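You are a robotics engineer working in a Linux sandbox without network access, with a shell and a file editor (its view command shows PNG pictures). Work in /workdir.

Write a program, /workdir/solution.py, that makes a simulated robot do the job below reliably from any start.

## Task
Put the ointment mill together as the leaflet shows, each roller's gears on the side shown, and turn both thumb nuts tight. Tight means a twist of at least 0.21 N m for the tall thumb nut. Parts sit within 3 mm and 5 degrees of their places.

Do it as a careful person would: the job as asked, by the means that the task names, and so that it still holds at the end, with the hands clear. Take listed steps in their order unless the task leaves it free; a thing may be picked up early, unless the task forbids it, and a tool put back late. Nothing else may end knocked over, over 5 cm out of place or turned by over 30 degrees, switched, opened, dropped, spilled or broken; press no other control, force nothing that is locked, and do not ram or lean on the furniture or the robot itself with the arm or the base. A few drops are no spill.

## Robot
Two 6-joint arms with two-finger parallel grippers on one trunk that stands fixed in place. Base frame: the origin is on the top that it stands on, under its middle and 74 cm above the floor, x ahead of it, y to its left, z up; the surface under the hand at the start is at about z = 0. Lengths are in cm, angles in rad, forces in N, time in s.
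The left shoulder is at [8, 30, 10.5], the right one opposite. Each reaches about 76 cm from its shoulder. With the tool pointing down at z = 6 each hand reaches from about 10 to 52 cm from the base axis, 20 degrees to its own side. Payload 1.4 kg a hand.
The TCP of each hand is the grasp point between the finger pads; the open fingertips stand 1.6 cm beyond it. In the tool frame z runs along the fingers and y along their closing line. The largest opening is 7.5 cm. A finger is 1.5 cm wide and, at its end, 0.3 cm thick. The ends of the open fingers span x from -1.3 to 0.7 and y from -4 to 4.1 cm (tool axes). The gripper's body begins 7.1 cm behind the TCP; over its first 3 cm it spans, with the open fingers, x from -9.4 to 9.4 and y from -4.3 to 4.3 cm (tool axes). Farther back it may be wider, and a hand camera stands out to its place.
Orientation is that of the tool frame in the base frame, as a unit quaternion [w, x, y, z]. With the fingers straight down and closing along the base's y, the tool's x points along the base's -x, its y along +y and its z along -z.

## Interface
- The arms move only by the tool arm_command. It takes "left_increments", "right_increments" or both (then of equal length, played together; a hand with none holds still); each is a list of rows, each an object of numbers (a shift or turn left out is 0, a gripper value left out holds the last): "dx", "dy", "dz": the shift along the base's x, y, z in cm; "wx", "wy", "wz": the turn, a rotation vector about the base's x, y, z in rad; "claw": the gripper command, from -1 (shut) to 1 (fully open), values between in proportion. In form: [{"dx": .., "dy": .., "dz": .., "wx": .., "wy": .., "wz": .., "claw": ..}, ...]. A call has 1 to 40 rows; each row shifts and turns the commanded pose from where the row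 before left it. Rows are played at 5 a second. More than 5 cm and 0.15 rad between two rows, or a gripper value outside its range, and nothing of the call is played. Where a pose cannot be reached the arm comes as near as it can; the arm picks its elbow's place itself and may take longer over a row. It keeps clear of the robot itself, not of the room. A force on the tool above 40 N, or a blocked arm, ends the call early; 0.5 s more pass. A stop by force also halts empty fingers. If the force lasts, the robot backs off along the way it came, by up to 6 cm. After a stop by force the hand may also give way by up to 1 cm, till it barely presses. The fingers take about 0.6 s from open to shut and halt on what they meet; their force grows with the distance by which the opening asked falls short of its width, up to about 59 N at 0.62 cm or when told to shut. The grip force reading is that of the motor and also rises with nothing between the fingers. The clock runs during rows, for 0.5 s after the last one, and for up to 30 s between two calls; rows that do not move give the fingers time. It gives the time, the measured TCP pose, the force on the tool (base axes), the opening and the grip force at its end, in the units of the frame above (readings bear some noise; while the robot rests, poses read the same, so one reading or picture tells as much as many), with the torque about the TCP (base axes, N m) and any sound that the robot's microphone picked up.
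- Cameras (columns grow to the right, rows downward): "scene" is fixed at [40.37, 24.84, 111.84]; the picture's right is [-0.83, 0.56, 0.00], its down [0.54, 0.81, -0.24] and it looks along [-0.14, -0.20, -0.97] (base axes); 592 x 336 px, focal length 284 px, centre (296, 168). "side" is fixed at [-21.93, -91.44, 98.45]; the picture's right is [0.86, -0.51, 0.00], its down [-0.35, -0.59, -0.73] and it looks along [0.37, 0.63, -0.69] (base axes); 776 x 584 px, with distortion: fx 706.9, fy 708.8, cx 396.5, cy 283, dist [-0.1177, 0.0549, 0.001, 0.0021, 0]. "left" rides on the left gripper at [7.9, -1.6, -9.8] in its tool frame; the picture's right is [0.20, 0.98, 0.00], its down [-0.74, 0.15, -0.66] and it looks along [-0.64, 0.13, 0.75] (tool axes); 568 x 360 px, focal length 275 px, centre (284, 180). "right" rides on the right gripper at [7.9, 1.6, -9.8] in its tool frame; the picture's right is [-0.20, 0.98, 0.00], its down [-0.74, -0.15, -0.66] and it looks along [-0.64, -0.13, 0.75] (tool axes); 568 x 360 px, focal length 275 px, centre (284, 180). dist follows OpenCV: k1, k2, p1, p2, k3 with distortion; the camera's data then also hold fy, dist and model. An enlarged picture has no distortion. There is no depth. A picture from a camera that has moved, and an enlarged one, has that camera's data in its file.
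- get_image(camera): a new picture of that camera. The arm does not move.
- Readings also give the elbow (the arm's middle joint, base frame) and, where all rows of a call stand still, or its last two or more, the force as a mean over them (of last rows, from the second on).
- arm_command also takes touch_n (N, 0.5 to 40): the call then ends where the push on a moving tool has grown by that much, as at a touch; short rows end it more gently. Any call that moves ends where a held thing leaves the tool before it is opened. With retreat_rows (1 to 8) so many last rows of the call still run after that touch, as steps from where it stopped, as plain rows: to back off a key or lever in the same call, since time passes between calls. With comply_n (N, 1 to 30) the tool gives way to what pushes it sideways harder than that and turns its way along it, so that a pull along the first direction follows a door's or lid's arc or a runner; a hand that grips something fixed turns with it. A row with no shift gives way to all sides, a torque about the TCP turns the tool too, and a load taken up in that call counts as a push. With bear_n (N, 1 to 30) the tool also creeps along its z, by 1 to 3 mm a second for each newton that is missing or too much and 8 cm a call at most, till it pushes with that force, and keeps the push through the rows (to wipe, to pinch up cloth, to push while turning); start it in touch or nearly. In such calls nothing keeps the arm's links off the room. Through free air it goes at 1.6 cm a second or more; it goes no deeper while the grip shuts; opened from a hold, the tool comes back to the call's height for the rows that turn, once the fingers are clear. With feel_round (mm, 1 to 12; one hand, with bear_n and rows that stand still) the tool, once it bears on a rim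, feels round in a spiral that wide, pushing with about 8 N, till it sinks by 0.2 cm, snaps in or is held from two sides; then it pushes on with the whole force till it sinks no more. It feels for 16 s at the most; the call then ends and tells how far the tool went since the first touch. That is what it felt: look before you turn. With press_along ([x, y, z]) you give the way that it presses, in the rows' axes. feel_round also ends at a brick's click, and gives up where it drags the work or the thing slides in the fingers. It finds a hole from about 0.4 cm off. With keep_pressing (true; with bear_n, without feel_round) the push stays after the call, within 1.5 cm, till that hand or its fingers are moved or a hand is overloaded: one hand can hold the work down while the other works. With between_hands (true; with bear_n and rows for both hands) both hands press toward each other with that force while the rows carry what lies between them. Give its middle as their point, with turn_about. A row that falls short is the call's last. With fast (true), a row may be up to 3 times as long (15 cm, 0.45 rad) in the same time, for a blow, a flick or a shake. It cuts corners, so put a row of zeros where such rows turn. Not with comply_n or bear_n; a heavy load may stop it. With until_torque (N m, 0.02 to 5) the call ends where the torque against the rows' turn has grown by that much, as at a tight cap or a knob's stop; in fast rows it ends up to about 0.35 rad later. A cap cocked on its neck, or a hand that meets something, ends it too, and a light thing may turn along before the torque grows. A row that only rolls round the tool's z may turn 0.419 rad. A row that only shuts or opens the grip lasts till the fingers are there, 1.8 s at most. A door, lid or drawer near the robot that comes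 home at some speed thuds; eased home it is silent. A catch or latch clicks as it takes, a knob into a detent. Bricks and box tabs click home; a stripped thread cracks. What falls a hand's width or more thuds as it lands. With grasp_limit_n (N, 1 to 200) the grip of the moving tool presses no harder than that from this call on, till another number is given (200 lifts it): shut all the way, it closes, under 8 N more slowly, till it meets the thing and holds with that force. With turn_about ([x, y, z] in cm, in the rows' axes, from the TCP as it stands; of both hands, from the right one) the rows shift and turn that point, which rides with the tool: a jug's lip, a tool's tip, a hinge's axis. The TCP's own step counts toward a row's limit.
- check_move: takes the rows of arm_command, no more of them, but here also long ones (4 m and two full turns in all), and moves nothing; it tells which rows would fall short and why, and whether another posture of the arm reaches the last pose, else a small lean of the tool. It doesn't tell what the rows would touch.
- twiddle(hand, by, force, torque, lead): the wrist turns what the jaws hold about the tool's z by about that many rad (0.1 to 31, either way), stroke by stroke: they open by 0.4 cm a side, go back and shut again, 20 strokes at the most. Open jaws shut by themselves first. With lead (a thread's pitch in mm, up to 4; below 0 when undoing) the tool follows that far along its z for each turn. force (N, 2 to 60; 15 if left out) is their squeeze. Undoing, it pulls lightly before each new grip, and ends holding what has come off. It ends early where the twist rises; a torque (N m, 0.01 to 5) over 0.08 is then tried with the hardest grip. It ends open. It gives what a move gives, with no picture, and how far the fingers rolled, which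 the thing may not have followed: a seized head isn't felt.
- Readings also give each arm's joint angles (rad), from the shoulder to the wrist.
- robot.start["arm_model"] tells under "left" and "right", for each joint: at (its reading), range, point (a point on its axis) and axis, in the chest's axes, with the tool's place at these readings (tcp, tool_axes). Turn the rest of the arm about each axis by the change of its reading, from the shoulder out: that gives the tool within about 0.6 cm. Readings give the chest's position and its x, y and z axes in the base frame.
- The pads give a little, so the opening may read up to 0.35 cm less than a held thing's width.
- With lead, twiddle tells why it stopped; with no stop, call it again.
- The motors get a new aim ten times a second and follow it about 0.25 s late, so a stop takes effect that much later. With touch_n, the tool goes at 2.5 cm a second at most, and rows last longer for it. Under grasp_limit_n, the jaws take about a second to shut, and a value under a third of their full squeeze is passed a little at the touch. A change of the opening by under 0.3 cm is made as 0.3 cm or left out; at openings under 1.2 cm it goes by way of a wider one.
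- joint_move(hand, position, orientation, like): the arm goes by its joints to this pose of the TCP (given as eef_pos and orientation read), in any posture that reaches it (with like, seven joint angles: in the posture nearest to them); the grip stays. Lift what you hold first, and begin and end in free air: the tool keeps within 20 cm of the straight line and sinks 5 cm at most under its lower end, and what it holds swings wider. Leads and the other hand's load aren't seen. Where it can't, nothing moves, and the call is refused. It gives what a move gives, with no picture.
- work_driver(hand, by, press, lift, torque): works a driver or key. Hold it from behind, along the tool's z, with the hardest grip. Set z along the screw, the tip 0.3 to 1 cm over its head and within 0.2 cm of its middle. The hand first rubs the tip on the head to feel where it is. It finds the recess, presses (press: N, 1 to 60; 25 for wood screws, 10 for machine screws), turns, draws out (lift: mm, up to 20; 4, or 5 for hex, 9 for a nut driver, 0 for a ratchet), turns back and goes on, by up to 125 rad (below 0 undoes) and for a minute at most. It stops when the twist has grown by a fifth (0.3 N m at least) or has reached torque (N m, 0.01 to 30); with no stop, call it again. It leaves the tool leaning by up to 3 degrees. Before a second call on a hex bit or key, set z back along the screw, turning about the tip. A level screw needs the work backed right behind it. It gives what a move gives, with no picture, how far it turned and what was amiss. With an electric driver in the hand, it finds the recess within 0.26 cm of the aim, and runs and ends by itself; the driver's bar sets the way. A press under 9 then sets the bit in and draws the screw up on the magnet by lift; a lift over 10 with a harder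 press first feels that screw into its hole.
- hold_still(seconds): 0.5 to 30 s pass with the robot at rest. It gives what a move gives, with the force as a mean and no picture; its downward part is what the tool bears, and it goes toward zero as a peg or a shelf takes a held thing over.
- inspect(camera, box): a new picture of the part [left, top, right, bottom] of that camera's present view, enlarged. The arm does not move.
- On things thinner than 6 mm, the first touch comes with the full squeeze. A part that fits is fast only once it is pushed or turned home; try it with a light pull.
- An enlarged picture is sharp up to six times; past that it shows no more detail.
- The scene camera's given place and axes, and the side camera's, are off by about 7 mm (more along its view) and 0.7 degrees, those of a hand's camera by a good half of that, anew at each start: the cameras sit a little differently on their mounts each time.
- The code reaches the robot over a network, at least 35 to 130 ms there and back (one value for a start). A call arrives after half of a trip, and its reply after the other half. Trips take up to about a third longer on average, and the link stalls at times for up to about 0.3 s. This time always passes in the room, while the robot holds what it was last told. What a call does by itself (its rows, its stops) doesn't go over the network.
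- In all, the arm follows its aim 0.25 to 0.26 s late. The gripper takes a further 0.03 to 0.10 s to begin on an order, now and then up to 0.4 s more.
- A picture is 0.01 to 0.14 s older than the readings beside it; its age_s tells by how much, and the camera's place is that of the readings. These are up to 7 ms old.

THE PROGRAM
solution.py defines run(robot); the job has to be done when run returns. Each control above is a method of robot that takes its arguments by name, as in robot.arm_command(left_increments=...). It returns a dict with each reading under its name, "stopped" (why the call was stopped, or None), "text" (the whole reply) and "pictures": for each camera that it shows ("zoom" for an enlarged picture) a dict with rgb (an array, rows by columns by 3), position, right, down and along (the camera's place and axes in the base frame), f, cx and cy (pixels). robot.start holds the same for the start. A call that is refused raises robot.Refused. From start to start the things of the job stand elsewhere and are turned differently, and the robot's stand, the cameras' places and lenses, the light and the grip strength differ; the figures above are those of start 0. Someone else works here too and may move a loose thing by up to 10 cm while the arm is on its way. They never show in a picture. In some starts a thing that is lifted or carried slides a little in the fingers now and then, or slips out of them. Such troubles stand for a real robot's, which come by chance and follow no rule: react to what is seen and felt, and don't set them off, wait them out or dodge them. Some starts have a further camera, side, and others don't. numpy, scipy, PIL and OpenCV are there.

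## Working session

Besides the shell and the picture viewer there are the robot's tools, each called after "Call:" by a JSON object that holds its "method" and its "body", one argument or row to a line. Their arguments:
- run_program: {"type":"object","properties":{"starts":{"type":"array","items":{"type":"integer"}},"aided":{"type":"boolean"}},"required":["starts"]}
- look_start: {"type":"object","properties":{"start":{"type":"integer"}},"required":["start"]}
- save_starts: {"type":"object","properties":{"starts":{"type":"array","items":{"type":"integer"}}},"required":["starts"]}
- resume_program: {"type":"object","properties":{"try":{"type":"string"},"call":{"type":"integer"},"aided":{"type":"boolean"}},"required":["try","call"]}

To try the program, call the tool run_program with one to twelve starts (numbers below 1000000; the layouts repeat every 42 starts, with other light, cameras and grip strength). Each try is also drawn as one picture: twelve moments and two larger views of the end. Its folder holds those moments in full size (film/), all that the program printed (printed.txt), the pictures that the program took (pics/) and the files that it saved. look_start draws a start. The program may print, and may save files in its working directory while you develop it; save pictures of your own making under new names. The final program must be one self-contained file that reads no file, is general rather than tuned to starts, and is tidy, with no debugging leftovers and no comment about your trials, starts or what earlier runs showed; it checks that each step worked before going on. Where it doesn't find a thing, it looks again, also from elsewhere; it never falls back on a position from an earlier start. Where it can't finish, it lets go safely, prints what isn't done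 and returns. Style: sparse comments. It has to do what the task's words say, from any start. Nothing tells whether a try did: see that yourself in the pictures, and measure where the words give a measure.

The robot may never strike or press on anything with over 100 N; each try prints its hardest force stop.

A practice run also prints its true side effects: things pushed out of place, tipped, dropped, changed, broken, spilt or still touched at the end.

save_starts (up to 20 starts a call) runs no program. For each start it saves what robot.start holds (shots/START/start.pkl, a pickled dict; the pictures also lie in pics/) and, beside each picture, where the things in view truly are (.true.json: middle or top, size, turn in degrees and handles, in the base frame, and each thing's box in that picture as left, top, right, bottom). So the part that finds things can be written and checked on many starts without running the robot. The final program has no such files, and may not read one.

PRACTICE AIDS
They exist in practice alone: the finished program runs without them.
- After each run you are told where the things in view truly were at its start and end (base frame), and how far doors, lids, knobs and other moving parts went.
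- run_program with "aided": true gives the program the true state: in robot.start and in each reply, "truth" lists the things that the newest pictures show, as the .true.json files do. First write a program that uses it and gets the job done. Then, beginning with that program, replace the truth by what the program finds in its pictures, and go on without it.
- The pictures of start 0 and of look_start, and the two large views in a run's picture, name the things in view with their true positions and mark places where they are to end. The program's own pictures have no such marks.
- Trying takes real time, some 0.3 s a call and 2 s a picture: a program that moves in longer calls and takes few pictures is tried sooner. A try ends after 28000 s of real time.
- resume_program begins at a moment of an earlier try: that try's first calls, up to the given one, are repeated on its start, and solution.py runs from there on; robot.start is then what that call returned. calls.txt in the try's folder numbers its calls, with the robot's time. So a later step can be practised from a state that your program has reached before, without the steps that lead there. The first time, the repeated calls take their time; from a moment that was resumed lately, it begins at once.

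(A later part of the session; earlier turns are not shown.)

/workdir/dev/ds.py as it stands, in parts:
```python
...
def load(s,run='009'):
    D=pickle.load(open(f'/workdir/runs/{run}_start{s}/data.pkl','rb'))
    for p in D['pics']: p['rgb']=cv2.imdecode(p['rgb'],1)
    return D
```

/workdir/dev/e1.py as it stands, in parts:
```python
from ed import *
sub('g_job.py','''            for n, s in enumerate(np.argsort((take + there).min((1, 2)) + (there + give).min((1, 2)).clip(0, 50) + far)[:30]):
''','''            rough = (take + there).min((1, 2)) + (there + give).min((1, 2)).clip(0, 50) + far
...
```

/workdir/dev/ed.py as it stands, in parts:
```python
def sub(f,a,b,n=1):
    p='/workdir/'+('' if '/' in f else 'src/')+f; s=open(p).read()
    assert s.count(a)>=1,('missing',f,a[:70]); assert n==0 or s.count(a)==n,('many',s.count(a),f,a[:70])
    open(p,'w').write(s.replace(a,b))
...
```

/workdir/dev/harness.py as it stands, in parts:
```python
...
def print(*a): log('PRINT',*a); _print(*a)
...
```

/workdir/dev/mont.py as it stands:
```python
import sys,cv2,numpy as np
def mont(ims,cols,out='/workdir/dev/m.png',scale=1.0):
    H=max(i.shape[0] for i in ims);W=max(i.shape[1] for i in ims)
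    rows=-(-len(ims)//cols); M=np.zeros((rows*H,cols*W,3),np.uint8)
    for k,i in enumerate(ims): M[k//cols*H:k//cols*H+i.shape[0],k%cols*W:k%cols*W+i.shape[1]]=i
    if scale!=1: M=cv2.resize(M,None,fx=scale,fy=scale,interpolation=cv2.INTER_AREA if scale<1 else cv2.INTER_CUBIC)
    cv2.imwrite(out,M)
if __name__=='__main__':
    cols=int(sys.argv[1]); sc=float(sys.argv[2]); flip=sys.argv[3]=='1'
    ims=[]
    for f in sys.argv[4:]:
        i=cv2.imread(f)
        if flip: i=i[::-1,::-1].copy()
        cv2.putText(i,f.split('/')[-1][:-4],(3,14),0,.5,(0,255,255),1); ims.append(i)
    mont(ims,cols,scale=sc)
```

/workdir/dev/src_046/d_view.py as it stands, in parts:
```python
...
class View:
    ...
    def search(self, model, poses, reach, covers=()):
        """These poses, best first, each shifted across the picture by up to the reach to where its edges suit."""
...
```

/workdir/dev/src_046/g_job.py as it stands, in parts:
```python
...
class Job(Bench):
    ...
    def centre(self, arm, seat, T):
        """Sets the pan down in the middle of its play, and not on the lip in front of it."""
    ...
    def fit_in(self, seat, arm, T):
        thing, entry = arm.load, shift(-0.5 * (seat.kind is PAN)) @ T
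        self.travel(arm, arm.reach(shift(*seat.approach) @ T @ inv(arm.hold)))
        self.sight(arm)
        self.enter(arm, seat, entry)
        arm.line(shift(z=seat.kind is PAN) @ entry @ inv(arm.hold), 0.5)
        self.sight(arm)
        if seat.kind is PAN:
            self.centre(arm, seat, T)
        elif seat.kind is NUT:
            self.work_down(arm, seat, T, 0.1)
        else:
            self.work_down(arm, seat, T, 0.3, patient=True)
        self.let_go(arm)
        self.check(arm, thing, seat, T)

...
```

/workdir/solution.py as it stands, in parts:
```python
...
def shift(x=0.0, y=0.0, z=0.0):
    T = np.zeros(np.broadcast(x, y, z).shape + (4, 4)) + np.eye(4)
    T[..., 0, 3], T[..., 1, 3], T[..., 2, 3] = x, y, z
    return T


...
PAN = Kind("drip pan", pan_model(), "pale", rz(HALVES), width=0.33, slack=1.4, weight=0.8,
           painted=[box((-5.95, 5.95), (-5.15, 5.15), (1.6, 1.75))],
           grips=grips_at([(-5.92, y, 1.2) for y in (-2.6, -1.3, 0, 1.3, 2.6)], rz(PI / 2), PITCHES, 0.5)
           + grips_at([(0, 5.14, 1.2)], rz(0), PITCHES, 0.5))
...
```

```bash
cd /workdir; cat > dev/t44.py <<'E'
import glob,re,sys
for f in sorted(sum([glob.glob(f'/workdir/runs/0{n}_*/log.txt') for n in sys.argv[1:]],[])):
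    L=open(f).read().splitlines()
    for i,l in enumerate(L):
        if 'CHECK drip pan' in l:
            j=max(k for k in range(i) if 'MOVE drip' in L[k]); loads=[x for x in L[j:i] if ' load ' in x]
            m=re.search(r'load (\[.*?\]) TRUE (\[.*?\]) yaw (\S+) tilt (\S+)',loads[-1]); mv=re.search(r'pan (\w)\w+ grip (\[.*?\]) (\[.*?\])',L[j])
            k=max(k for k in range(i) if ' claw ' in L[k]); fits=[re.search(r'n\d+|$',x[x.index(' q'):]).group()+re.search(r'\[.*?\]',x).group() for x in L[k:i] if 'drip pan q' in x]
            print(f.split('/')[3][1:3]+':'+f.split('/')[3][9:],mv.group(1),mv.group(2),len(loads),m and m.groups(),'claw',re.findall(r'\[.*?\]',L[k])[-1],*fits,l[l.index('pan')+4:l.index('looks')],re.search(r'TRUE (\[.*?\])|$',l).group(1))
E
python dev/t44.py 38 39 41 42 44 45 | tr -d "'(),"
```

```text
38:321 l [-5.9 1.6 2.1] 9 [2.27 -0.08 2.97] [2.4 0. 3.9] -90 0 claw [0.18 -0.05 0.06] n54[0.01 0.09 0.11] n131[0.08 -0.03 0.33] True  [2.4 0. 3.9]
38:324 l [-5.9 2.8 2.2] 9 [2.1 0.05 2.94] [2.2 0.2 3.9] -91 0 claw [-0.02 -0.02 -0. ] n62[-0.11 0.03 0.06] n124[0.07 -0.1 0.08] True  [2.2 0.2 3.9]
38:325 l [-5.9 1.6 2.1] 8 [2.25 -0.03 3.11] [2.4 -0.1 3.9] 90 0 claw [-0.01 -0.01 0. ] n84[0.03 -0.03 0.09] True  [2.4 -0.1 3.9]
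38:326 r [-5.9 -1.6 2.1] 9 [2.25 0.05 3.02] [2.3 0. 4. ] -89 0 claw [0. -0. -0.] n68[-0.01 0. 0.07] True  [2.3 0. 3.9]
38:327 r [-5.9 0.8 2.1] 10 [2.28 -0.05 3.13] [2.4 -0.2 4. ] -90 1 claw [-0.08 -0.01 -0.04] n56[0.08 -0.01 -0. ] n138[-0.03 -0.06 -0.25] True  [2.4 -0.2 3.9]
38:328 l [-5.9 2.8 2.2] 10 [2.16 -0.05 2.87] [2.3 0. 3.9] 90 0 claw [0. -0.01 0. ] n59[-0.04 -0.23 -0.1 ] n136[-0.05 0.05 0.34] True  [2.3 0. 3.9]
38:329 l [-5.9 1.6 2.1] 8 [2.13 0.1 2.96] [2.2 0.1 3.9] 90 0 claw [0. 0. 0.] n56[-0.31 0.05 0.09] n123[-0.14 0.1 0.03] n142[0. 0.12 0.34] True  [2.2 0.1 3.9]
38:330 r [-5.9 -1.6 2.1] 12 [2.23 0.06 3.09] [2.3 -0.2 4.1] 90 2 claw [0. 0. 0.] n67[-0.07 -0.31 0.09] n124[-0.07 -0.2 0.26] n83[-0.29 -0.23 0.19] False  [2.2 -0.2 3.9]
38:330 l [-5.9 1.6 2.1] 9 [2.22 0.01 3.04] [2.3 0. 3.9] 90 0 claw [0. -0. 0.] n75[0.03 -0.14 -0.03] n137[0.18 0.23 -0.03] n149[-0.07 -0.02 0.06] True  [2.3 0. 3.9]
38:331 l [-5.9 1.6 2.1] 9 [2.18 -0.05 2.96] [2.3 0.1 4. ] 90 1 claw [0.01 0.01 -0. ] n79[-0.03 0.12 0.07] n132[0.04 0.1 0.25] True  [2.3 0.1 3.9]
38:332 l [-5.9 1.6 2.1] 7 [2.27 -0.11 3.03] [2.3 0. 4. ] -91 1 claw [0.01 -0.01 -0. ] n67[-0.05 -0.08 -0.02] n125[-0.01 -0. 0.22] True  [2.3 0. 3.9]
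38:333 r [-5.9 -1.6 2.1] 8 [2.18 -0.1 3.13] [2.3 -0.1 4. ] -90 1 claw [-0.01 0.01 -0. ] n62[-0.03 0.05 0.01] True  [2.3 -0.1 3.9]
38:346 r [-5.9 0.8 2.1] 10 [2.13 -0.18 3.04] [2.2 -0.2 3.9] -90 0 claw [0.03 0.06 0.04] n60[-0.1 0.01 -0.04] n140[0.1 -0.2 -0.02] n84[-0.13 -0.1 -0.13] True  [2.2 -0.2 3.9]
39:325 l [-5.9 1.6 2.1] 8 [2.17 0.02 2.99] [2.3 0.2 4. ] 90 1 claw [0. -0. 0.] n58[-0.02 0.17 0.04] n124[-0.12 0.07 0.14] True  [2.3 0.2 3.9]
39:332 l [-5.9 2.8 2.2] 12 [2.31 -0.16 2.88] [2.4 0. 4. ] -90 1 claw [0.02 0.02 0. ] n74[0.08 -0.02 -0.08] n127[0.13 0.06 0.24] True  [2.4 0.1 3.9]
39:334 r [-5.9 -1.6 2.1] 11 [2.28 -0.04 3. ] [2.4 -0.1 4. ] 91 1 claw [-0. -0. 0.] n66[0.02 -0.17 0.07] n128[0.08 -0.13 0.22] n124[0.1 -0.12 0.2 ] True  [2.4 -0.1 3.9]
39:335 r [-5.9 -2.8 2.2] 12 [2.1 -0.11 2.96] [2.2 -0.2 4. ] 90 1 claw [-0.01 0.01 0.01] n68[-0.34 -0.07 0.29] n124[-0.04 -0.24 0.27] n130[-0.1 -0.2 0.23] True  [2.2 -0.2 3.9]
39:336 r [-5.9 -1.6 2.1] 9 [2.29 -0.01 2.97] [2.4 -0.2 4. ] 90 1 claw [0.02 -0.01 0. ] n68[0.07 0.07 -0.09] n130[0.1 -0.23 0.29] n151[0.06 -0.23 0.05] True  [2.4 -0.2 3.9]
39:337 r [-5.9 0.8 2.1] 12 [2.27 0.05 2.8 ] [2.4 -0.2 4.1] 90 1 claw [0.04 -0.02 0.01] n45[0.29 -0.04 -0.02] n135[-0.28 -0.07 -0.45] n150[0.1 -0.24 -0.01] True  [2.4 -0.2 3.9]
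39:338 r [-5.9 0.8 2.1] 10 [2.17 -0.03 3.11] [2.2 -0.1 4.1] 90 1 claw [-0.03 0.02 0.01] n63[-0.1 0.03 -0. ] n124[-0.06 -0.08 0.22] True  [2.2 -0.1 3.9]
39:339 r [-5.9 -1.6 2.1] 12 [2.32 -0.09 3.05] [2.4 -0.2 4. ] 90 1 claw [0.02 -0.01 0. ] n58[0.15 -0.04 -0.03] n138[0.01 -0.12 -0.27] True  [2.4 -0.2 3.9]
39:340 r [-5.9 -1.6 2.1] 8 [2.28 -0.04 3.03] [2.4 -0.1 4. ] -91 1 claw [0.01 -0. -0. ] n67[0.07 -0.03 -0. ] n137[0.1 -0.17 0.22] n144[0.1 -0.12 0.12] True  [2.4 -0.2 3.9]
39:341 r [-5.9 -1.6 2.1] 9 [2.13 0.12 3.2 ] [2.1 0. 4.2] -89 2 claw [0.02 -0.01 0. ] n38[-0.14 0.03 0.03] n146[0.03 -0.17 0.04] True  [2.1 0. 4.2]
39:343 r [-5.9 -1.6 2.1] 9 [2.28 0.1 3.09] [2.4 0. 4. ] -91 1 claw [0.02 -0.01 0. ] n63[0.06 -0.11 0.08] n141[-0. -0. 0.06] True  [2.4 0. 3.9]
41:341 r [-5.9 -1.6 2.1] 11 [2.2 0.06 3.1 ] [2.2 -0.2 4.1] -90 2 claw [-0.01 0.01 -0. ] n38[-0.32 0.03 -0.02] n147[0.1 0.05 0.03] True  [2.2 -0.2 3.9]
41:342 r [-5.9 -2.8 2.2] 7 [2.27 -0.09 3.02] [2.4 -0.2 4. ] 90 1 claw [-0.01 0.01 0.01] n82[0.07 -0.09 -0.11] n124[0.06 -0.18 -0.13] True  [2.4 -0.2 3.9]
41:344 r [-5.9 -1.6 2.1] 8 [2.34 0. 3.09] [2.4 -0.2 4.1] -90 1 claw [-0.01 0.01 -0. ] n44[0.13 -0.03 -0.02] n141[0.1 -0.18 0.04] n159[0.1 -0.2 0.19] True  [2.4 -0.2 3.9]
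41:345 r [-5.9 -1.6 2.1] 12 [2.2 -0.1 3.11] [2.3 -0.2 4. ] 89 1 claw [0.02 -0.02 -0. ] n65[0.03 0.13 -0.09] n132[0.07 -0.19 0.24] True  [2.3 -0.2 3.9]
41:347 r [-5.9 -2.8 2.2] 7 [2.2 -0.03 2.97] [2.3 0.1 3.9] 91 0 claw [0. 0.02 -0. ] n72[-0. 0.11 0.14] n131[0.15 0.04 -0.25] True  [2.3 0.1 3.9]
41:348 r [-5.9 -2.8 2.2] 8 [2.18 0.02 2.88] [2.2 -0.2 4.1] -90 1 claw [0.05 -0.01 -0.01] n61[-0.12 -0.09 0.13] n129[-0.07 0.13 0.42] True  [2.2 -0.2 3.9]
41:349 r [-5.9 -1.6 2.1] 9 [2.31 -0.05 3.22] [2.4 -0.2 4.2] 90 1 claw [-0.01 -0. -0.01] n77[0.1 -0.18 0.07] n121[0.17 -0.21 0.26] n165[0.12 -0.19 0.15] True  [2.4 -0.2 3.9]
41:350 r [-5.9 -2.8 2.2] 10 [2.25 0.08 3.09] [2.3 0. 4.1] -90 1 claw [0.02 -0.01 0. ] n66[0.04 -0.03 0.1 ] True  [2.3 0. 3.9]
41:351 r [-5.9 -2.8 2.2] 8 [2.15 -0.02 2.9 ] [2.2 -0.1 3.9] -90 0 claw [0.02 -0.03 -0.01] n71[-0.1 -0.05 0.06] n124[0.09 0. -0.14] True  [2.2 -0.1 3.9]
41:352 l [-5.9 1.6 2.1] 10 [2.11 -0.03 2.91] [2.2 0. 3.9] -91 0 claw [0. -0. 0.] n67[-0.11 0.06 0.07] n132[-0.21 -0.02 -0. ] n120[-0.05 -0.01 0.17] True  [2.2 0. 3.9]
41:353 r [-6.1 -1.6 2.1] 8 [2.1 -0.03 3.02] [2.2 0. 3.9] -90 0 claw [0.15 0.04 -0.02] n38[-0.32 0.09 0.04] n128[0.11 0.12 -0.16] True  [2.2 0. 3.9]
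41:354 r [-5.9 -1.6 2.1] 10 [2.23 0. 3.05] [2.3 -0.2 4. ] -91 1 claw [0. -0.01 0. ] n60[0.25 0.02 -0.03] n138[-0.05 -0.05 -0.18] True  [2.3 -0.2 3.9]
42:345 r [-5.9 -2.8 2.2] 9 [2.14 -0.01 3. ] [2.2 -0.1 4. ] -90 1 claw [-0.03 0.03 0.01] n78[-0.07 0. -0.12] True  [2.2 -0.1 3.9]
42:347 r [-6.3 -2.8 2.1] 8 [2.13 0. 2.9 ] [2.2 -0.1 3.9] 90 0 claw [-0.01 0. -0. ] n76[0.01 0.12 -0.06] n125[0.09 -0.07 -0.03] True  [2.2 -0.1 3.9]
42:355 r [-5.9 -1.6 2.1] 11 [2.11 0.03 2.99] [2.2 -0.1 3.9] -89 0 claw [0.01 -0.01 0. ] n42[-0.35 0.03 -0. ] n122[0.09 -0.02 -0.26] True  [2.2 -0.1 3.9]
42:356 r [-5.9 -1.6 2.1] 8 [2.26 0.09 3.01] [2.4 -0.1 3.9] -91 0 claw [0.51 0.12 0.05] n42[0.12 -0.03 0.03] n141[-0.01 0.02 -0.24] True  [2.4 -0.1 3.9]
42:357 l [-5.9 2.8 2.2] 10 [2.09 -0.03 2.98] [2.1 -0.1 4.1] 90 2 claw [-0. 0.01 0. ] n63[-0.17 -0.15 -0.08] n137[0. -0.05 0.05] True  [2.1 -0.1 3.9]
42:358 l [-5.9 1.6 2.1] 8 [2.26 -0.1 3.01] [2.4 0. 4. ] 90 1 claw [0.03 0.03 0. ] n61[0.07 -0.09 -0.04] n138[0.08 0.09 0.18] True  [2.4 0.1 3.9]
42:359 r [-5.9 -2.8 2.2] 7 [2.15 0.05 2.89] [2.2 -0.2 4.1] -89 1 claw [-0.01 0.02 0.01] n87[-0.14 -0.23 0.14] n121[-0.05 0. 0.03] True  [2.2 -0.1 3.9]
42:360 r [-5.9 0.8 2.1] 8 [2.22 -0. 3.11] [2.4 -0.2 4.1] -90 2 claw [0.01 0. 0.01] n47[0.1 0.02 0.03] n153[0.05 -0.2 -0.26] n170[0.1 -0.14 0.25] True  [2.4 -0.1 3.9]
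42:361 l [-5.9 1.6 2.1] 9 [2.17 0.13 3.07] [2.3 0.1 3.9] -90 0 claw [0.01 -0.02 0.02] n53[-0.32 0.01 0.06] n145[-0.15 0.07 -0.17] n141[-0.05 0.12 0.28] True  [2.3 0.1 3.9]
42:362 r [-5.9 -2.8 2.2] 7 [2.27 0.18 3.06] [2.4 0.1 4. ] 90 1 claw [0.02 -0.02 0.01] n74[0.1 -0.03 0.15] n134[-0. 0.22 -0.2 ] n146[0.26 -0.08 -0.23] True  [2.4 0.1 3.9]
42:363 l [-5.9 1.6 2.1] 8 [2.13 0.09 2.91] [2.2 0.2 3.9] -90 0 claw [-0. 0.01 0. ] n80[-0.09 0.17 0.02] n154[-0.06 0.21 0.01] n98[0.16 0.13 -0.11] True  [2.2 0.2 3.9]
42:364 r [-5.9 -2.8 2.2] 7 [2.28 0.12 2.95] [2.2 0. 4. ] -89 1 claw [-0.01 0.01 -0. ] n63[-0.1 -0.11 0.15] n134[0.13 -0.13 -0.3 ] n140[-0.11 -0. -0.02] True  [2.2 0. 3.9]
45:381 r [-5.9 0.8 2.1] 13 [2.13 0.05 3.06] [2.2 -0.1 4.1] 90 2 claw [-0.01 0. 0.01] n85[-0.15 -0.25 0.1 ] n139[-0.02 -0.14 0.18] n139[0.06 0.05 -0.22] True  [2.2 -0.1 3.9]
45:382 l [-5.9 1.6 2.1] 7 [2.3 0.11 3.06] [2.3 0. 4. ] -91 1 claw [-0. -0. 0.01] n59[0.06 0.04 0.12] n137[0.22 0.27 -0.01] n179[0.07 0.01 0.28] True  [2.3 0. 3.9]
45:383 r [-5.9 0.8 2.1] 9 [2.29 -0.05 2.94] [2.3 -0.1 4. ] -90 1 claw [-0.01 0.01 -0. ] n65[0. 0. -0.02] True  [2.3 -0.1 3.9]
45:384 r [-5.9 -2.8 2.2] 9 [2.21 -0.03 2.99] [2.3 -0.1 4. ] 90 1 claw [0.01 -0.01 0. ] n65[-0.07 -0.1 0.09] n121[-0.01 -0.1 0.24] True  [2.3 -0.1 3.9]
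45:385 l [-5.9 1.6 2.1] 11 [2.2 -0.1 3.07] [2.3 -0.1 4. ] -90 1 claw [-0.02 -0.02 -0. ] n73[-0.01 0.05 0.12] True  [2.3 0. 3.9]
45:386 r [-5.9 -1.6 2.1] 8 [2.31 -0.09 3.07] [2.4 -0.1 4. ] -91 0 claw [0.01 0. 0. ] n74[0.09 -0.14 0.08] n125[0.01 -0.24 -0.29] n88[0.06 0.08 -0.1 ] True  [2.4 -0.1 3.9]
45:387 r [-5.9 -1.6 2.1] 12 [2.19 0.01 3.12] [2.2 -0.2 4.1] 90 2 claw [0.02 -0.01 -0. ] n51[-0.35 0.01 -0. ] n141[0.11 -0.09 -0.18] True  [2.2 -0.2 3.9]
45:388 l [-5.9 -0.8 2.1] 14 [2.26 0.03 3.11] [2.3 0. 3.9] 90 0 claw [0.6 -0.16 0.11] n58[0.02 -0.03 0.04] True  [2.4 0. 3.9]
45:389 r [-5.9 2. 2. ] 10 [2.24 -0.09 3.18] [2.3 0.2 4. ] 90 1 claw [0.16 0.03 0.04] n51[-0.02 0.08 0.08] n142[-0.08 0.07 -0.12] True  [2.3 0.2 3.9]
45:390 l [-5.9 1.6 2.1] 8 [2.28 -0.03 2.96] [2.3 0.1 4. ] 90 1 claw [0.01 0.01 0. ] n70[0.02 0.06 0.05] True  [2.3 0.1 3.9]
```

View /workdir/runs/046_start400/film.png

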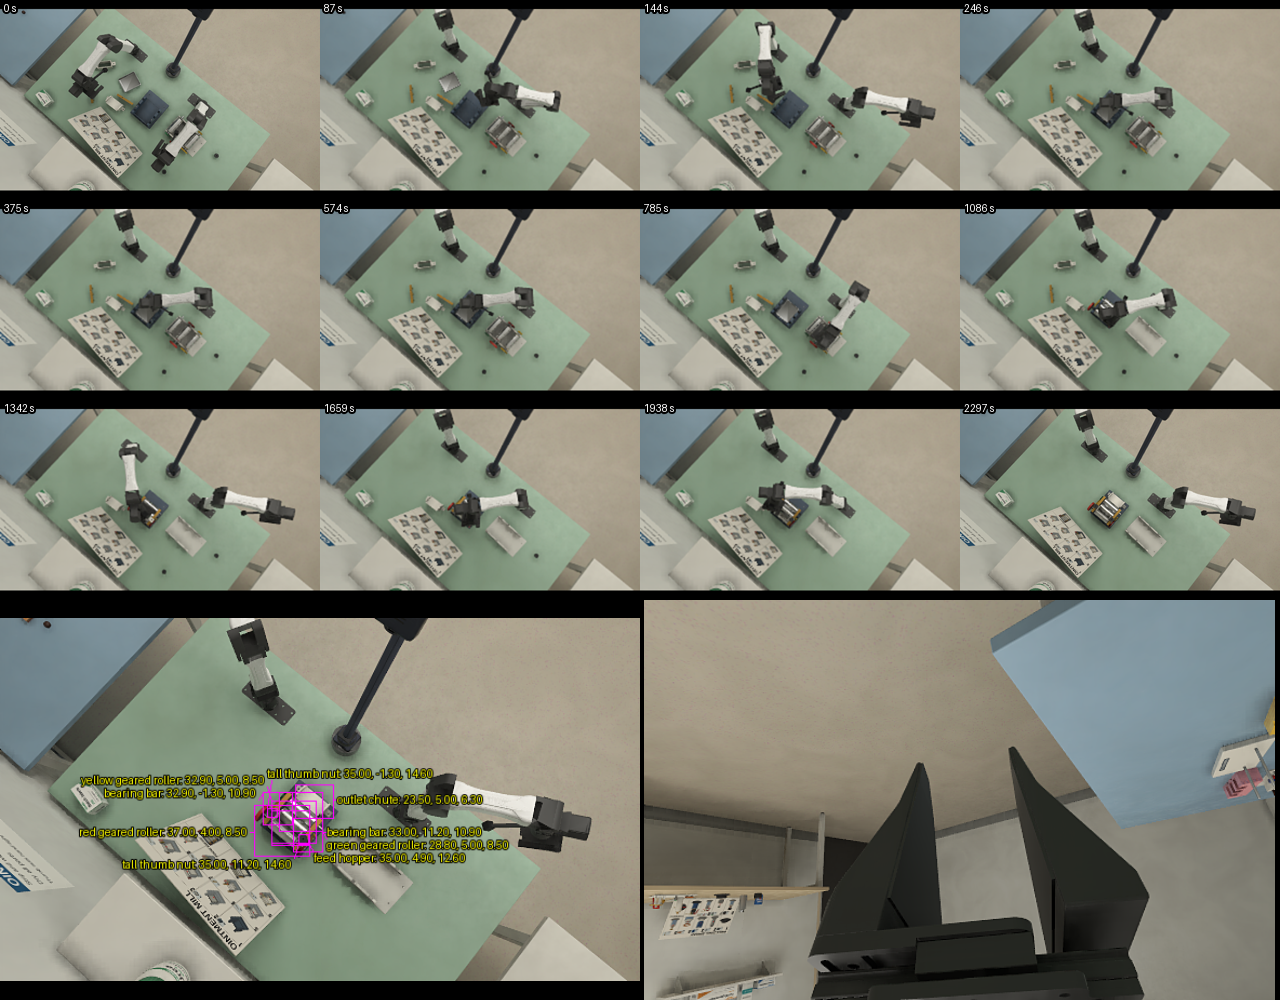

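```bash
cd /workdir && ls shots/0 shots/0/pics start0/pics; python - <<'E'
import json,glob
f=glob.glob('/workdir/shots/0/pics/*scene*.true.json')[0]; d=json.load(open(f))
print(type(d), d.keys() if isinstance(d,dict) else '')
for t in (d if isinstance(d,list) else sum([v for v in d.values() if isinstance(v,list)],[])):
    if 'pan' in str(t) or 'frame' in str(t): print(t)
E
sed -n '1,2000p' runs/046_start400/calls.txt | awk '{print}' | sed -n '100,110p'; grep -c . runs/046_start400/calls.txt; grep inspect runs/046_start400/calls.txt | awk '{print $1,$2}' | paste -sd' ' | cut -c1-600
```

```text
shots/0:
pics
start.pkl

shots/0/pics:
000_left.json
000_left.png
000_left.true.json
000_right.json
000_right.png
000_right.true.json
000_scene.json
000_scene.png
000_scene.true.json
000_side.json
000_side.png
000_side.true.json

start0/pics:
000_left.json
000_left.png
000_right.json
000_right.png
000_scene.json
000_scene.png
000_side.json
000_side.png
<class 'dict'> dict_keys(['time_s', 'things'])
{'name': 'drip pan', 'centre': [16.4, -15.5, 0.9], 'size': [10.6, 12.2, 1.8], 'yaw': -34.0, 'tilt': 0, 'foot_top_z': [0.0, 1.8], 'box': [280, 110, 306, 139]}
{'name': 'ointment mill frame', 'centre': [30.4, 5.0, 7.2], 'size': [17.0, 20.2, 14.3], 'yaw': -90.0, 'tilt': 0, 'foot_top_z': [0.0, 14.3], 'box': [259, 151, 325, 214]}
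100 229.2 s hold_still
101 229.3 s get_image
102 231.9 s arm_command
103 233.0 s hold_still
104 233.0 s get_image
105 235.4 s arm_command
106 236.4 s hold_still
107 236.5 s get_image
108 240.7 s arm_command
109 241.8 s hold_still
110 241.8 s get_image
1470
7 18.0 8 18.1 9 18.2 10 18.3 11 18.4 12 18.5 13 18.6 14 18.7
```

```bash
cd /workdir && ls runs/046_start400/pics | grep png | awk -F_ '$1>100 && $1<760' | paste -sd' ' | cut -c1-1500; python - <<'E'
import cv2
for n in ('scene','side','left','right'):
    print(cv2.imread(f'/workdir/start0/pics/000_{n}.png').shape)
im=cv2.imread('/workdir/start0/pics/000_side.png'); cv2.imwrite('/workdir/dev/m.png',cv2.resize(im,None,fx=1.6,fy=1.6,interpolation=cv2.INTER_CUBIC))
E
```

```text
102_left.png 106_left.png 110_left.png 115_left.png 118_left.png 121_left.png 125_left.png 128_left.png 131_left.png 135_left.png 138_left.png 156_left.png 173_left.png 177_left.png 180_left.png 195_left.png 214_left.png 231_left.png 249_left.png 252_left.png 255_left.png 271_left.png 289_left.png 307_left.png 326_left.png 329_left.png 332_left.png 351_left.png 370_left.png 389_left.png 406_left.png 409_left.png 412_left.png 428_left.png 446_left.png 462_left.png 480_left.png 483_left.png 486_left.png 503_left.png 519_left.png 536_left.png 553_left.png 556_left.png 559_left.png 575_left.png 578_left.png 593_left.png 607_left.png 610_left.png 614_left.png 618_left.png 624_left.png 628_left.png 631_left.png 636_left.png 640_left.png 643_left.png 646_left.png 649_left.png 652_left.png 655_left.png 660_left.png 666_left.png 669_left.png 672_left.png 679_left.png 683_left.png 686_left.png 691_left.png 694_left.png 697_left.png 700_left.png 703_left.png 706_left.png 710_left.png 716_left.png 720_left.png 723_left.png 730_left.png 734_left.png 737_left.png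 740_left.png 743_left.png 746_left.png 749_left.png 753_left.png
(336, 592, 3)
(584, 776, 3)
(360, 568, 3)
(360, 568, 3)
```

View /workdir/dev/m.png

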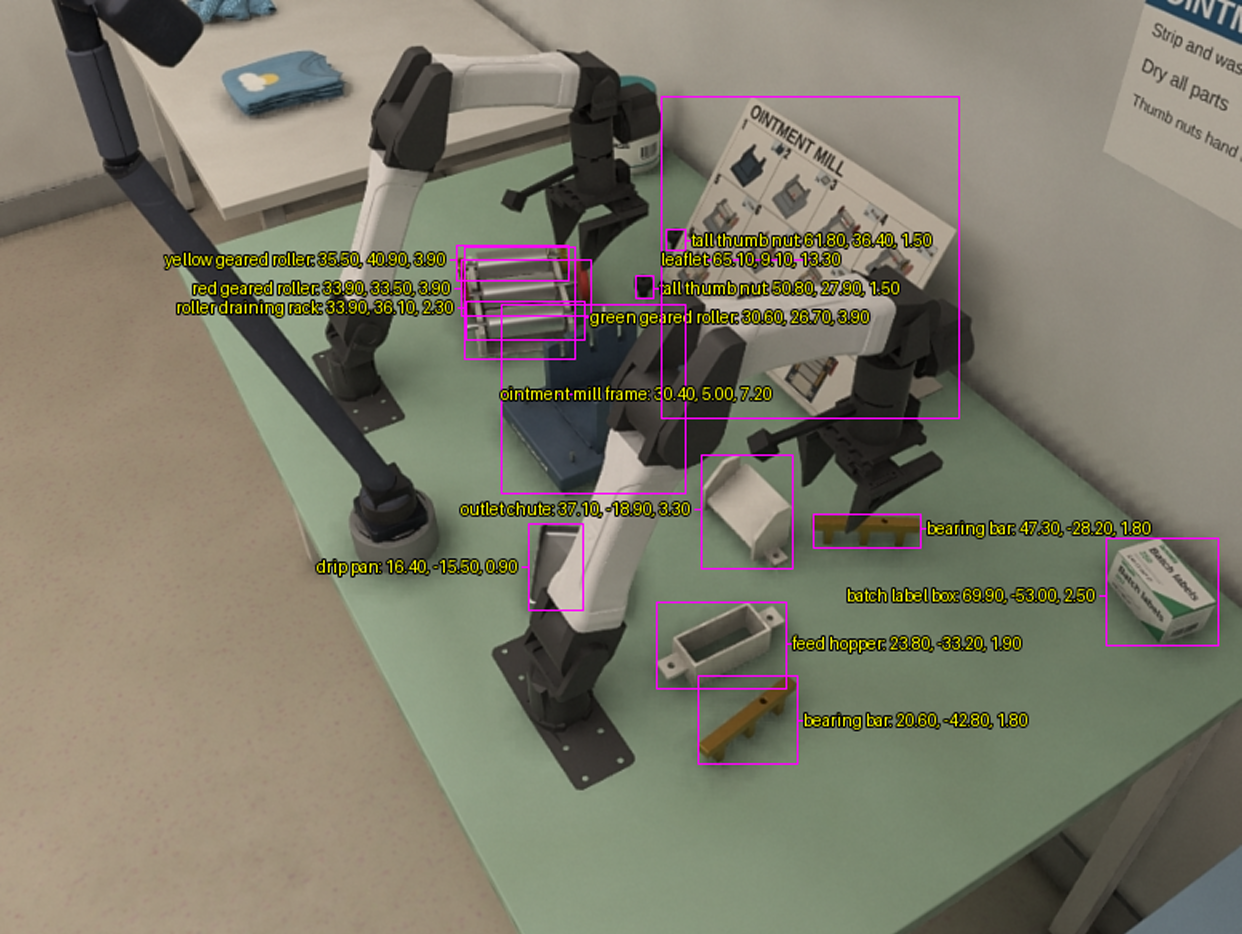

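```bash
cd /workdir/runs/046_start400/pics && python /workdir/dev/mont.py 3 0.85 1 118_left.png 131_left.png 138_left.png 156_left.png 180_left.png 249_left.png 607_left.png 614_left.png 618_left.png 636_left.png 660_left.png 683_left.png; python - <<'E'
import json,numpy as np
for n in (118,121,125,128,131,135,138,156,173,177,180,195,214,231,249,252,255,271,289,307,326,329,607,610,614,618,624,628,631,636,640,643,646,649,652,655,660,666,669,672,679,683,686,691,694,697,700,703):
    d=json.load(open(f'{n}_left.json')); print(n,np.round(d['position'],2),np.round(d['along'],3),end='; ')
E
```

```text
118 [25.05 17.3  20.91] [ 0.101 -0.888 -0.449]; 121 [25.16 17.21 20.93] [ 0.108 -0.888 -0.448]; 125 [25.53 16.81 19.73] [ 0.088 -0.867 -0.49 ]; 128 [25.66 16.66 19.32] [ 0.082 -0.86  -0.504]; 131 [25.11 16.17 13.49] [ 0.104 -0.854 -0.509]; 135 [25.18 16.34 13.19] [ 0.106 -0.86  -0.5  ]; 138 [25.46 16.35 13.11] [ 0.108 -0.865 -0.491]; 156 [25.47 16.41 13.09] [ 0.109 -0.865 -0.489]; 173 [25.66 16.51 12.96] [ 0.1   -0.871 -0.48 ]; 177 [25.72 16.52 12.64] [ 0.094 -0.866 -0.492]; 180 [25.7  16.53 12.93] [ 0.099 -0.87  -0.482]; 195 [25.58 16.41 13.02] [ 0.117 -0.866 -0.486]; 214 [25.54 16.39 13.02] [ 0.116 -0.864 -0.49 ]; 231 [25.53 16.4  13.01] [ 0.116 -0.864 -0.49 ]; 249 [25.58 16.43 13.01] [ 0.115 -0.865 -0.488]; 252 [25.57 16.37 12.62] [ 0.11  -0.859 -0.5  ]; 255 [25.53 16.44 13.14] [ 0.118 -0.866 -0.485]; 271 [25.48 16.31 13.03] [ 0.116 -0.862 -0.492]; 289 [25.51 16.34 13.02] [ 0.116 -0.863 -0.492]; 307 [25.46 16.29 13.04] [ 0.114 -0.864 -0.491]; 326 [25.48 16.29 13.02] [ 0.113 -0.864 -0.49 ]; 329 [25.56 16.26 12.65] [ 0.108 -0.858 -0.502]; 607 [25.32 16.51 12.58] [ 0.121 -0.878 -0.464]; 610 [25.36 16.5  12.18] [ 0.116 -0.871 -0.478]; 614 [25.29 17.4  16.76] [ 0.118 -0.877 -0.466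]; 618 [30.95  4.18 30.66] [ 0.38   0.119 -0.917]; 624 [18.68 32.73 16.93] [ 0.843  0.028 -0.537]; 628 [17.51 32.09 15.11] [ 0.839  0.045 -0.542]; 631 [17.83 32.04 12.48] [ 0.836  0.041 -0.548]; 636 [17.81 32.06 16.79] [ 0.829  0.038 -0.558]; 640 [33.76 15.2  24.9 ] [ 0.239 -0.835 -0.495]; 643 [34.08 14.99 20.97] [ 0.247 -0.838 -0.486]; 646 [33.99 15.01 20.94] [ 0.253 -0.837 -0.485]; 649 [34.23 14.82 19.99] [ 0.241 -0.826 -0.509]; 652 [34.39 14.68 19.11] [ 0.228 -0.816 -0.531]; 655 [34.16 14.89 16.97] [ 0.239 -0.831 -0.502]; 660 [33.1  15.34 21.85] [ 0.255 -0.849 -0.463]; 666 [18.57 40.11 16.41] [ 0.885  0.03  -0.465]; 669 [17.15 39.62 14.08] [ 0.878  0.057 -0.475]; 672 [17.6  39.56 11.55] [ 0.879  0.055 -0.474]; 679 [17.61 39.47 15.83] [ 0.878  0.056 -0.476]; 683 [26.09 15.73 21.26] [ 0.44  -0.882 -0.166]; 686 [25.87 15.68 17.11] [ 0.466 -0.872 -0.147]; 691 [25.87 15.71 17.01] [ 0.462 -0.873 -0.156]; 694 [25.88 15.67 16.84] [ 0.462 -0.872 -0.162]; 697 [26.   15.46 15.98] [ 0.458 -0.865 -0.206]; 700 [26.05 15.34 15.62] [ 0.455 -0.862 -0.223]; 703 [25.87 15.55 13.24] [ 0.462 -0.87  -0.172]; 
```

View /workdir/dev/m.png

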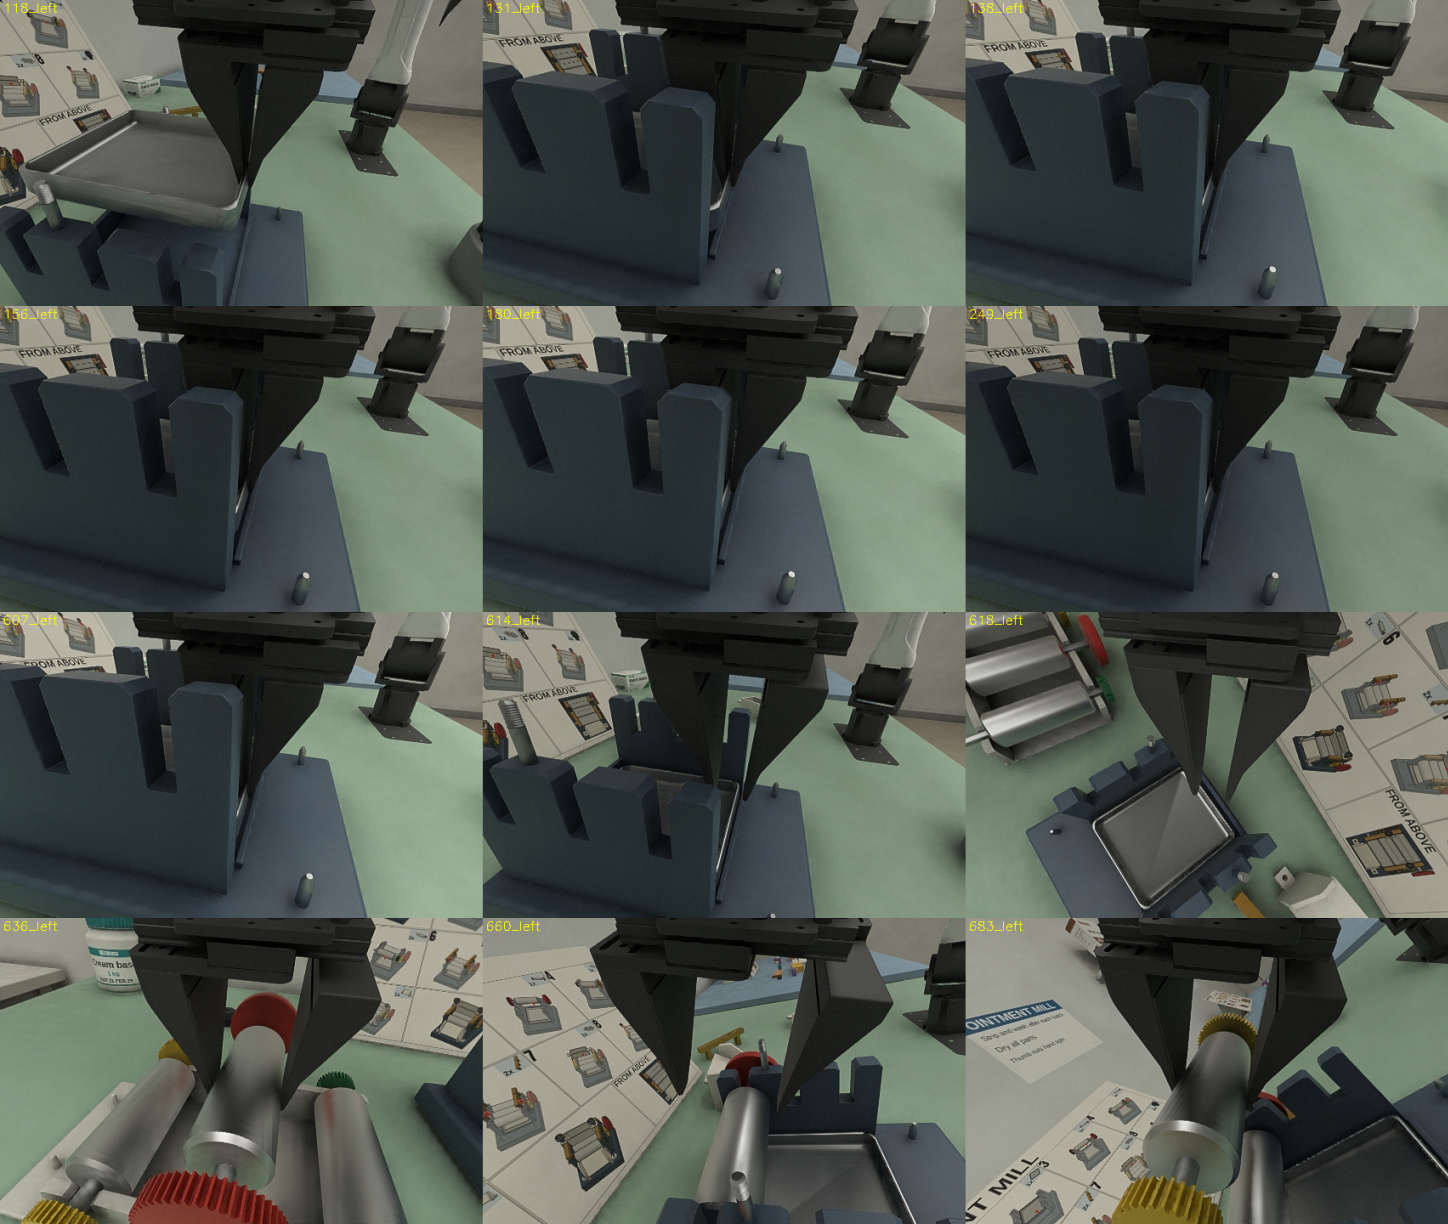

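```bash
cd /workdir && cat src/a_base.py src/b_geom.py
```

```text
"""Assembles the ointment mill: pan, three rollers, two bars, hopper, two thumb nuts, chute."""
import collections
import contextlib
import functools
import itertools

import cv2
import numpy as np
from scipy.optimize import least_squares
from scipy.sparse.csgraph import dijkstra
from scipy.spatial import ConvexHull
from scipy.spatial.transform import Rotation

cv2.setNumThreads(1)
PI = np.pi
EZ = np.array([0.0, 0.0, 1.0])
BOTH = (1, -1)
norm = np.linalg.norm
rng = np.random.default_rng(0)


class Trouble(Exception):
    """A step did not work."""


# ---------------------------------------------------------------- poses (4 x 4, or stacks of them)

def turn(axis, angle):
    i, j = (axis + 1) % 3, (axis + 2) % 3
    T = np.zeros(np.shape(angle) + (4, 4))
    T[..., axis, axis] = T[..., 3, 3] = 1
    T[..., i, i] = T[..., j, j] = np.cos(angle)
    T[..., j, i] = np.sin(angle)
    T[..., i, j] = -T[..., j, i]
    return T


def rx(angle):
    return turn(0, angle)


def ry(angle):
    return turn(1, angle)


def rz(angle):
    return turn(2, angle)


def shift(x=0.0, y=0.0, z=0.0):
    T = np.zeros(np.broadcast(x, y, z).shape + (4, 4)) + np.eye(4)
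    T[..., 0, 3], T[..., 1, 3], T[..., 2, 3] = x, y, z
    return T


def pose(R, p=(0, 0, 0)):
    T = shift(*p)
    T[:3, :3] = R
    return T


def inv(T):
    return np.linalg.inv(T)


def apply(T, P):
    P = np.asarray(P, float)
    return P @ T[..., :3, :3].swapaxes(-1, -2) + (T[..., :3, 3] if P.ndim == 1 else T[..., None, :3, 3])


def unit(v):
    v = np.asarray(v, float)
    return v / np.maximum(norm(v, axis=-1, keepdims=True), 1e-12)


def rotvec(T):
    return Rotation.from_matrix(T[..., :3, :3]).as_rotvec()


def nudge(d):
    """The pose given by a shift d[:3] and a rotation vector d[3:]."""
    return pose(cv2.Rodrigues(np.array(d[3:], float))[0], d[:3])


def gap(A, B):
    """The nudge, in the axes of A, that leads from A to B."""
    D = inv(A) @ B
    return np.concatenate([D[..., :3, 3], rotvec(D)], -1)


def about(point, T):
    return shift(*point) @ T @ shift(*-np.asarray(point))


# ---------------------------------------------------------------- solid models

class Solid:
    """The convex hull of some points. The edges of a smooth one show only on its outline."""

    def __init__(self, corners, bevel=0.03, smooth=False):
        self.corners, self.style = np.array(corners, float), (bevel, smooth)
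        hull = ConvexHull(self.corners)
        self.planes = np.unique(hull.equations.round(6), axis=0)
        self.edges = []
        for i, others in enumerate(hull.neighbors):
            for j in others[others > i]:
                n1, n2 = hull.equations[[i, j], :3]
                if n1 @ n2 < 0.9999:
                    crease = n1 @ n2 < 0.8 and not smooth
                    self.edges.append((*self.corners[np.intersect1d(*hull.simplices[[i, j]])], n1, n2, bevel, crease))


def prism(polygon, axis, lo, hi, **options):
    """A polygon drawn out along an axis; its coordinates are the two axes that follow."""
    return Solid([np.roll((w, u, v), axis) for u, v in polygon for w in (lo, hi)], **options)


def box(x, y, z, **options):
    return Solid(list(itertools.product(x, y, z)), **options)


def circle(centre, radius, n):
    a = np.arange(n) * 2 * PI / n
    return np.c_[np.cos(a), np.sin(a)] * radius * (1 + 2.5 / n ** 2) + centre


def drum(centre, radius, axis, lo, hi, **options):
    return prism(circle(centre, radius, 12 if radius < 0.8 else 28), axis, lo, hi, **options)


def rim(centre, radius, z):
    """The edges round the mouth of an upright hole."""
    ring = np.c_[circle(centre, radius, 14), np.full(14, z)]
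    return [(a, b, EZ, EZ, 0.0, True) for a, b in zip(ring, np.roll(ring, -1, 0))]


class Model:
    """A union of solids, with points strewn along its edges."""

    def __init__(self, solids, extra=(), step=0.3):
        self.solids = solids
        planes = np.vstack([s.planes for s in solids]).astype(np.float32)
        self.normals, self.offsets = planes[:, :3].T.copy(), planes[:, 3]
        self.first = np.cumsum([0] + [len(s.planes) for s in solids[:-1]])
        self.corners = np.vstack([s.corners for s in solids])
        self.lo, self.hi = self.corners.min(0), self.corners.max(0)
        self.middle, self.radius = (self.lo + self.hi) / 2, norm(self.hi - self.lo) / 2
        rows = []
        for a, b, n1, n2, *style in [edge for s in solids for edge in s.edges] + list(extra):
            length = norm(b - a)
            n = max(1, round(length / step / max(1.0, (length / 3) ** 0.5)))
            rows += [np.r_[a + (b - a) * (i + 0.5) / n, (b - a) / length, n1, n2, style] for i in range(n)]
        rows = np.array(rows)
        p, n1, n2 = rows[:, :3], rows[:, 6:9], rows[:, 9:12]
        dot = (n1 * n2).sum(1, keepdims=True)
        (under1, over1), (under2, over2) = ([self.depth(p + 0.04 * unit(a - dot * b) + lift * b) > 0
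                                             for lift in (-0.004, 0.004)] for a, b in ((n1, n2), (n2, n1)))
        drawn_on = dot[:, 0] > 0.9999
        keep = drawn_on | ~((under1 & ~over1) | (under2 & ~over2) | (under1 & under2))
        self.p, self.t, self.n1, self.n2, self.bevel, crease = np.split(rows[keep], (3, 6, 9, 12, 13), axis=1)
        self.crease = crease[:, 0] > 0

    def depth(self, P):
        """How far points lie inside; outside it is below 0 by at most the distance."""
        return -np.maximum.reduceat(np.float32(P) @ self.normals + self.offsets, self.first, axis=1).min(1)

    def distance(self, P, reach):
        """How far points are from it; beyond the reach, from its bounding box."""
        d = norm(np.maximum(np.maximum(self.lo - P, P - self.hi), 0), axis=1)
        near = np.flatnonzero(d < reach)
        for i in np.array_split(near, 1 + len(near) // 4000):
            d[i] = np.maximum(np.where(d[i] > 0, d[i], -np.inf), -self.depth(P[i]))
        return d

    def skin(self):
        grid = np.stack(np.meshgrid(*(np.arange(a + 0.1, b, 1.5) for a, b in zip(self.lo, self.hi))), -1).reshape(-1, 3)
        P = np.vstack([self.corners, self.p, grid[abs(self.depth(grid) - 0.5) < 0.5]])
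        return P[np.unique((P / 0.7).round(), axis=0, return_index=True)[1]]

    def surface(self):
        faces = np.vstack([s.corners[ConvexHull(s.corners).simplices] for s in self.solids])
        areas = norm(np.cross(faces[:, 1] - faces[:, 0], faces[:, 2] - faces[:, 0]), axis=1)
        return (rng.choice(faces, 800, p=areas / areas.sum()) * rng.dirichlet((1, 1, 1), 800)[..., None]).sum(1)

    def hides(self, eye, P, grow=0.0):
        """Which of the points it covers, seen from the eye."""
        length = norm(eye - P, axis=1, keepdims=True)
        ray = (eye - P) / length
        hidden = np.zeros(len(P), bool)
        near = np.flatnonzero(norm(np.cross(ray, self.middle - P), axis=1) < self.radius + grow)
        rate = np.float32(ray[near]) @ self.normals
        rate[rate == 0] = 1e-9
        t = (np.float32(grow - 0.004) - self.offsets - np.float32(P[near]) @ self.normals) / rate
        enter = np.maximum.reduceat(np.where(rate < 0, t, -np.inf), self.first, axis=1)
        leave = np.minimum.reduceat(np.where(rate > 0, t, np.inf), self.first, axis=1)
        hidden[near] = (np.maximum(enter, 0.12) < np.minimum(leave, length[near])).any(1)
        return hidden

    def outline(self, eye, every=1):
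        """Points and directions of the edges that show from the eye."""
        view = eye - self.p
        f1, f2 = (view * self.n1).sum(1) > 0, (view * self.n2).sum(1) > 0
        i = np.flatnonzero((f1 != f2) | (f1 & self.crease))[::every]
        i = i[~self.hides(eye, self.p[i])]
        n1, n2, t = self.n1[i], self.n2[i], self.t[i]
        across = unit(np.cross(t, view[i]))
        sign = np.where((across * (n1 + n2)).sum(1, keepdims=True) < 0, -1, 1)
        out = np.where((f1 != f2)[i, None], across * sign, unit(n1 + n2))
        return self.p[i] + self.bevel[i] * (out - (n1 + n2) / (1 + (n1 * n2).sum(1, keepdims=True))), t * sign


def joined(parts):
    """One model of several, each with its pose."""
    return Model([Solid(apply(T, solid.corners), *solid.style) for model, T in parts for solid in model.solids])
```

```bash
cd /workdir/dev && python - <<'E'
from ed import sub
sub('g_job.py',"""        if seat.kind is PAN:
            self.centre(arm, seat, T)
""","""        if seat.kind is PAN:  # seen at a slant, its rounded rim seems a little farther off than it is
            self.centre(arm, seat, shift(y=-0.09 * arm.side) @ T)
""")
E
cd .. && cat src/*.py > solution.py && python -m py_compile solution.py && cp -r src dev/src_047
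```

```text
(no output)
```

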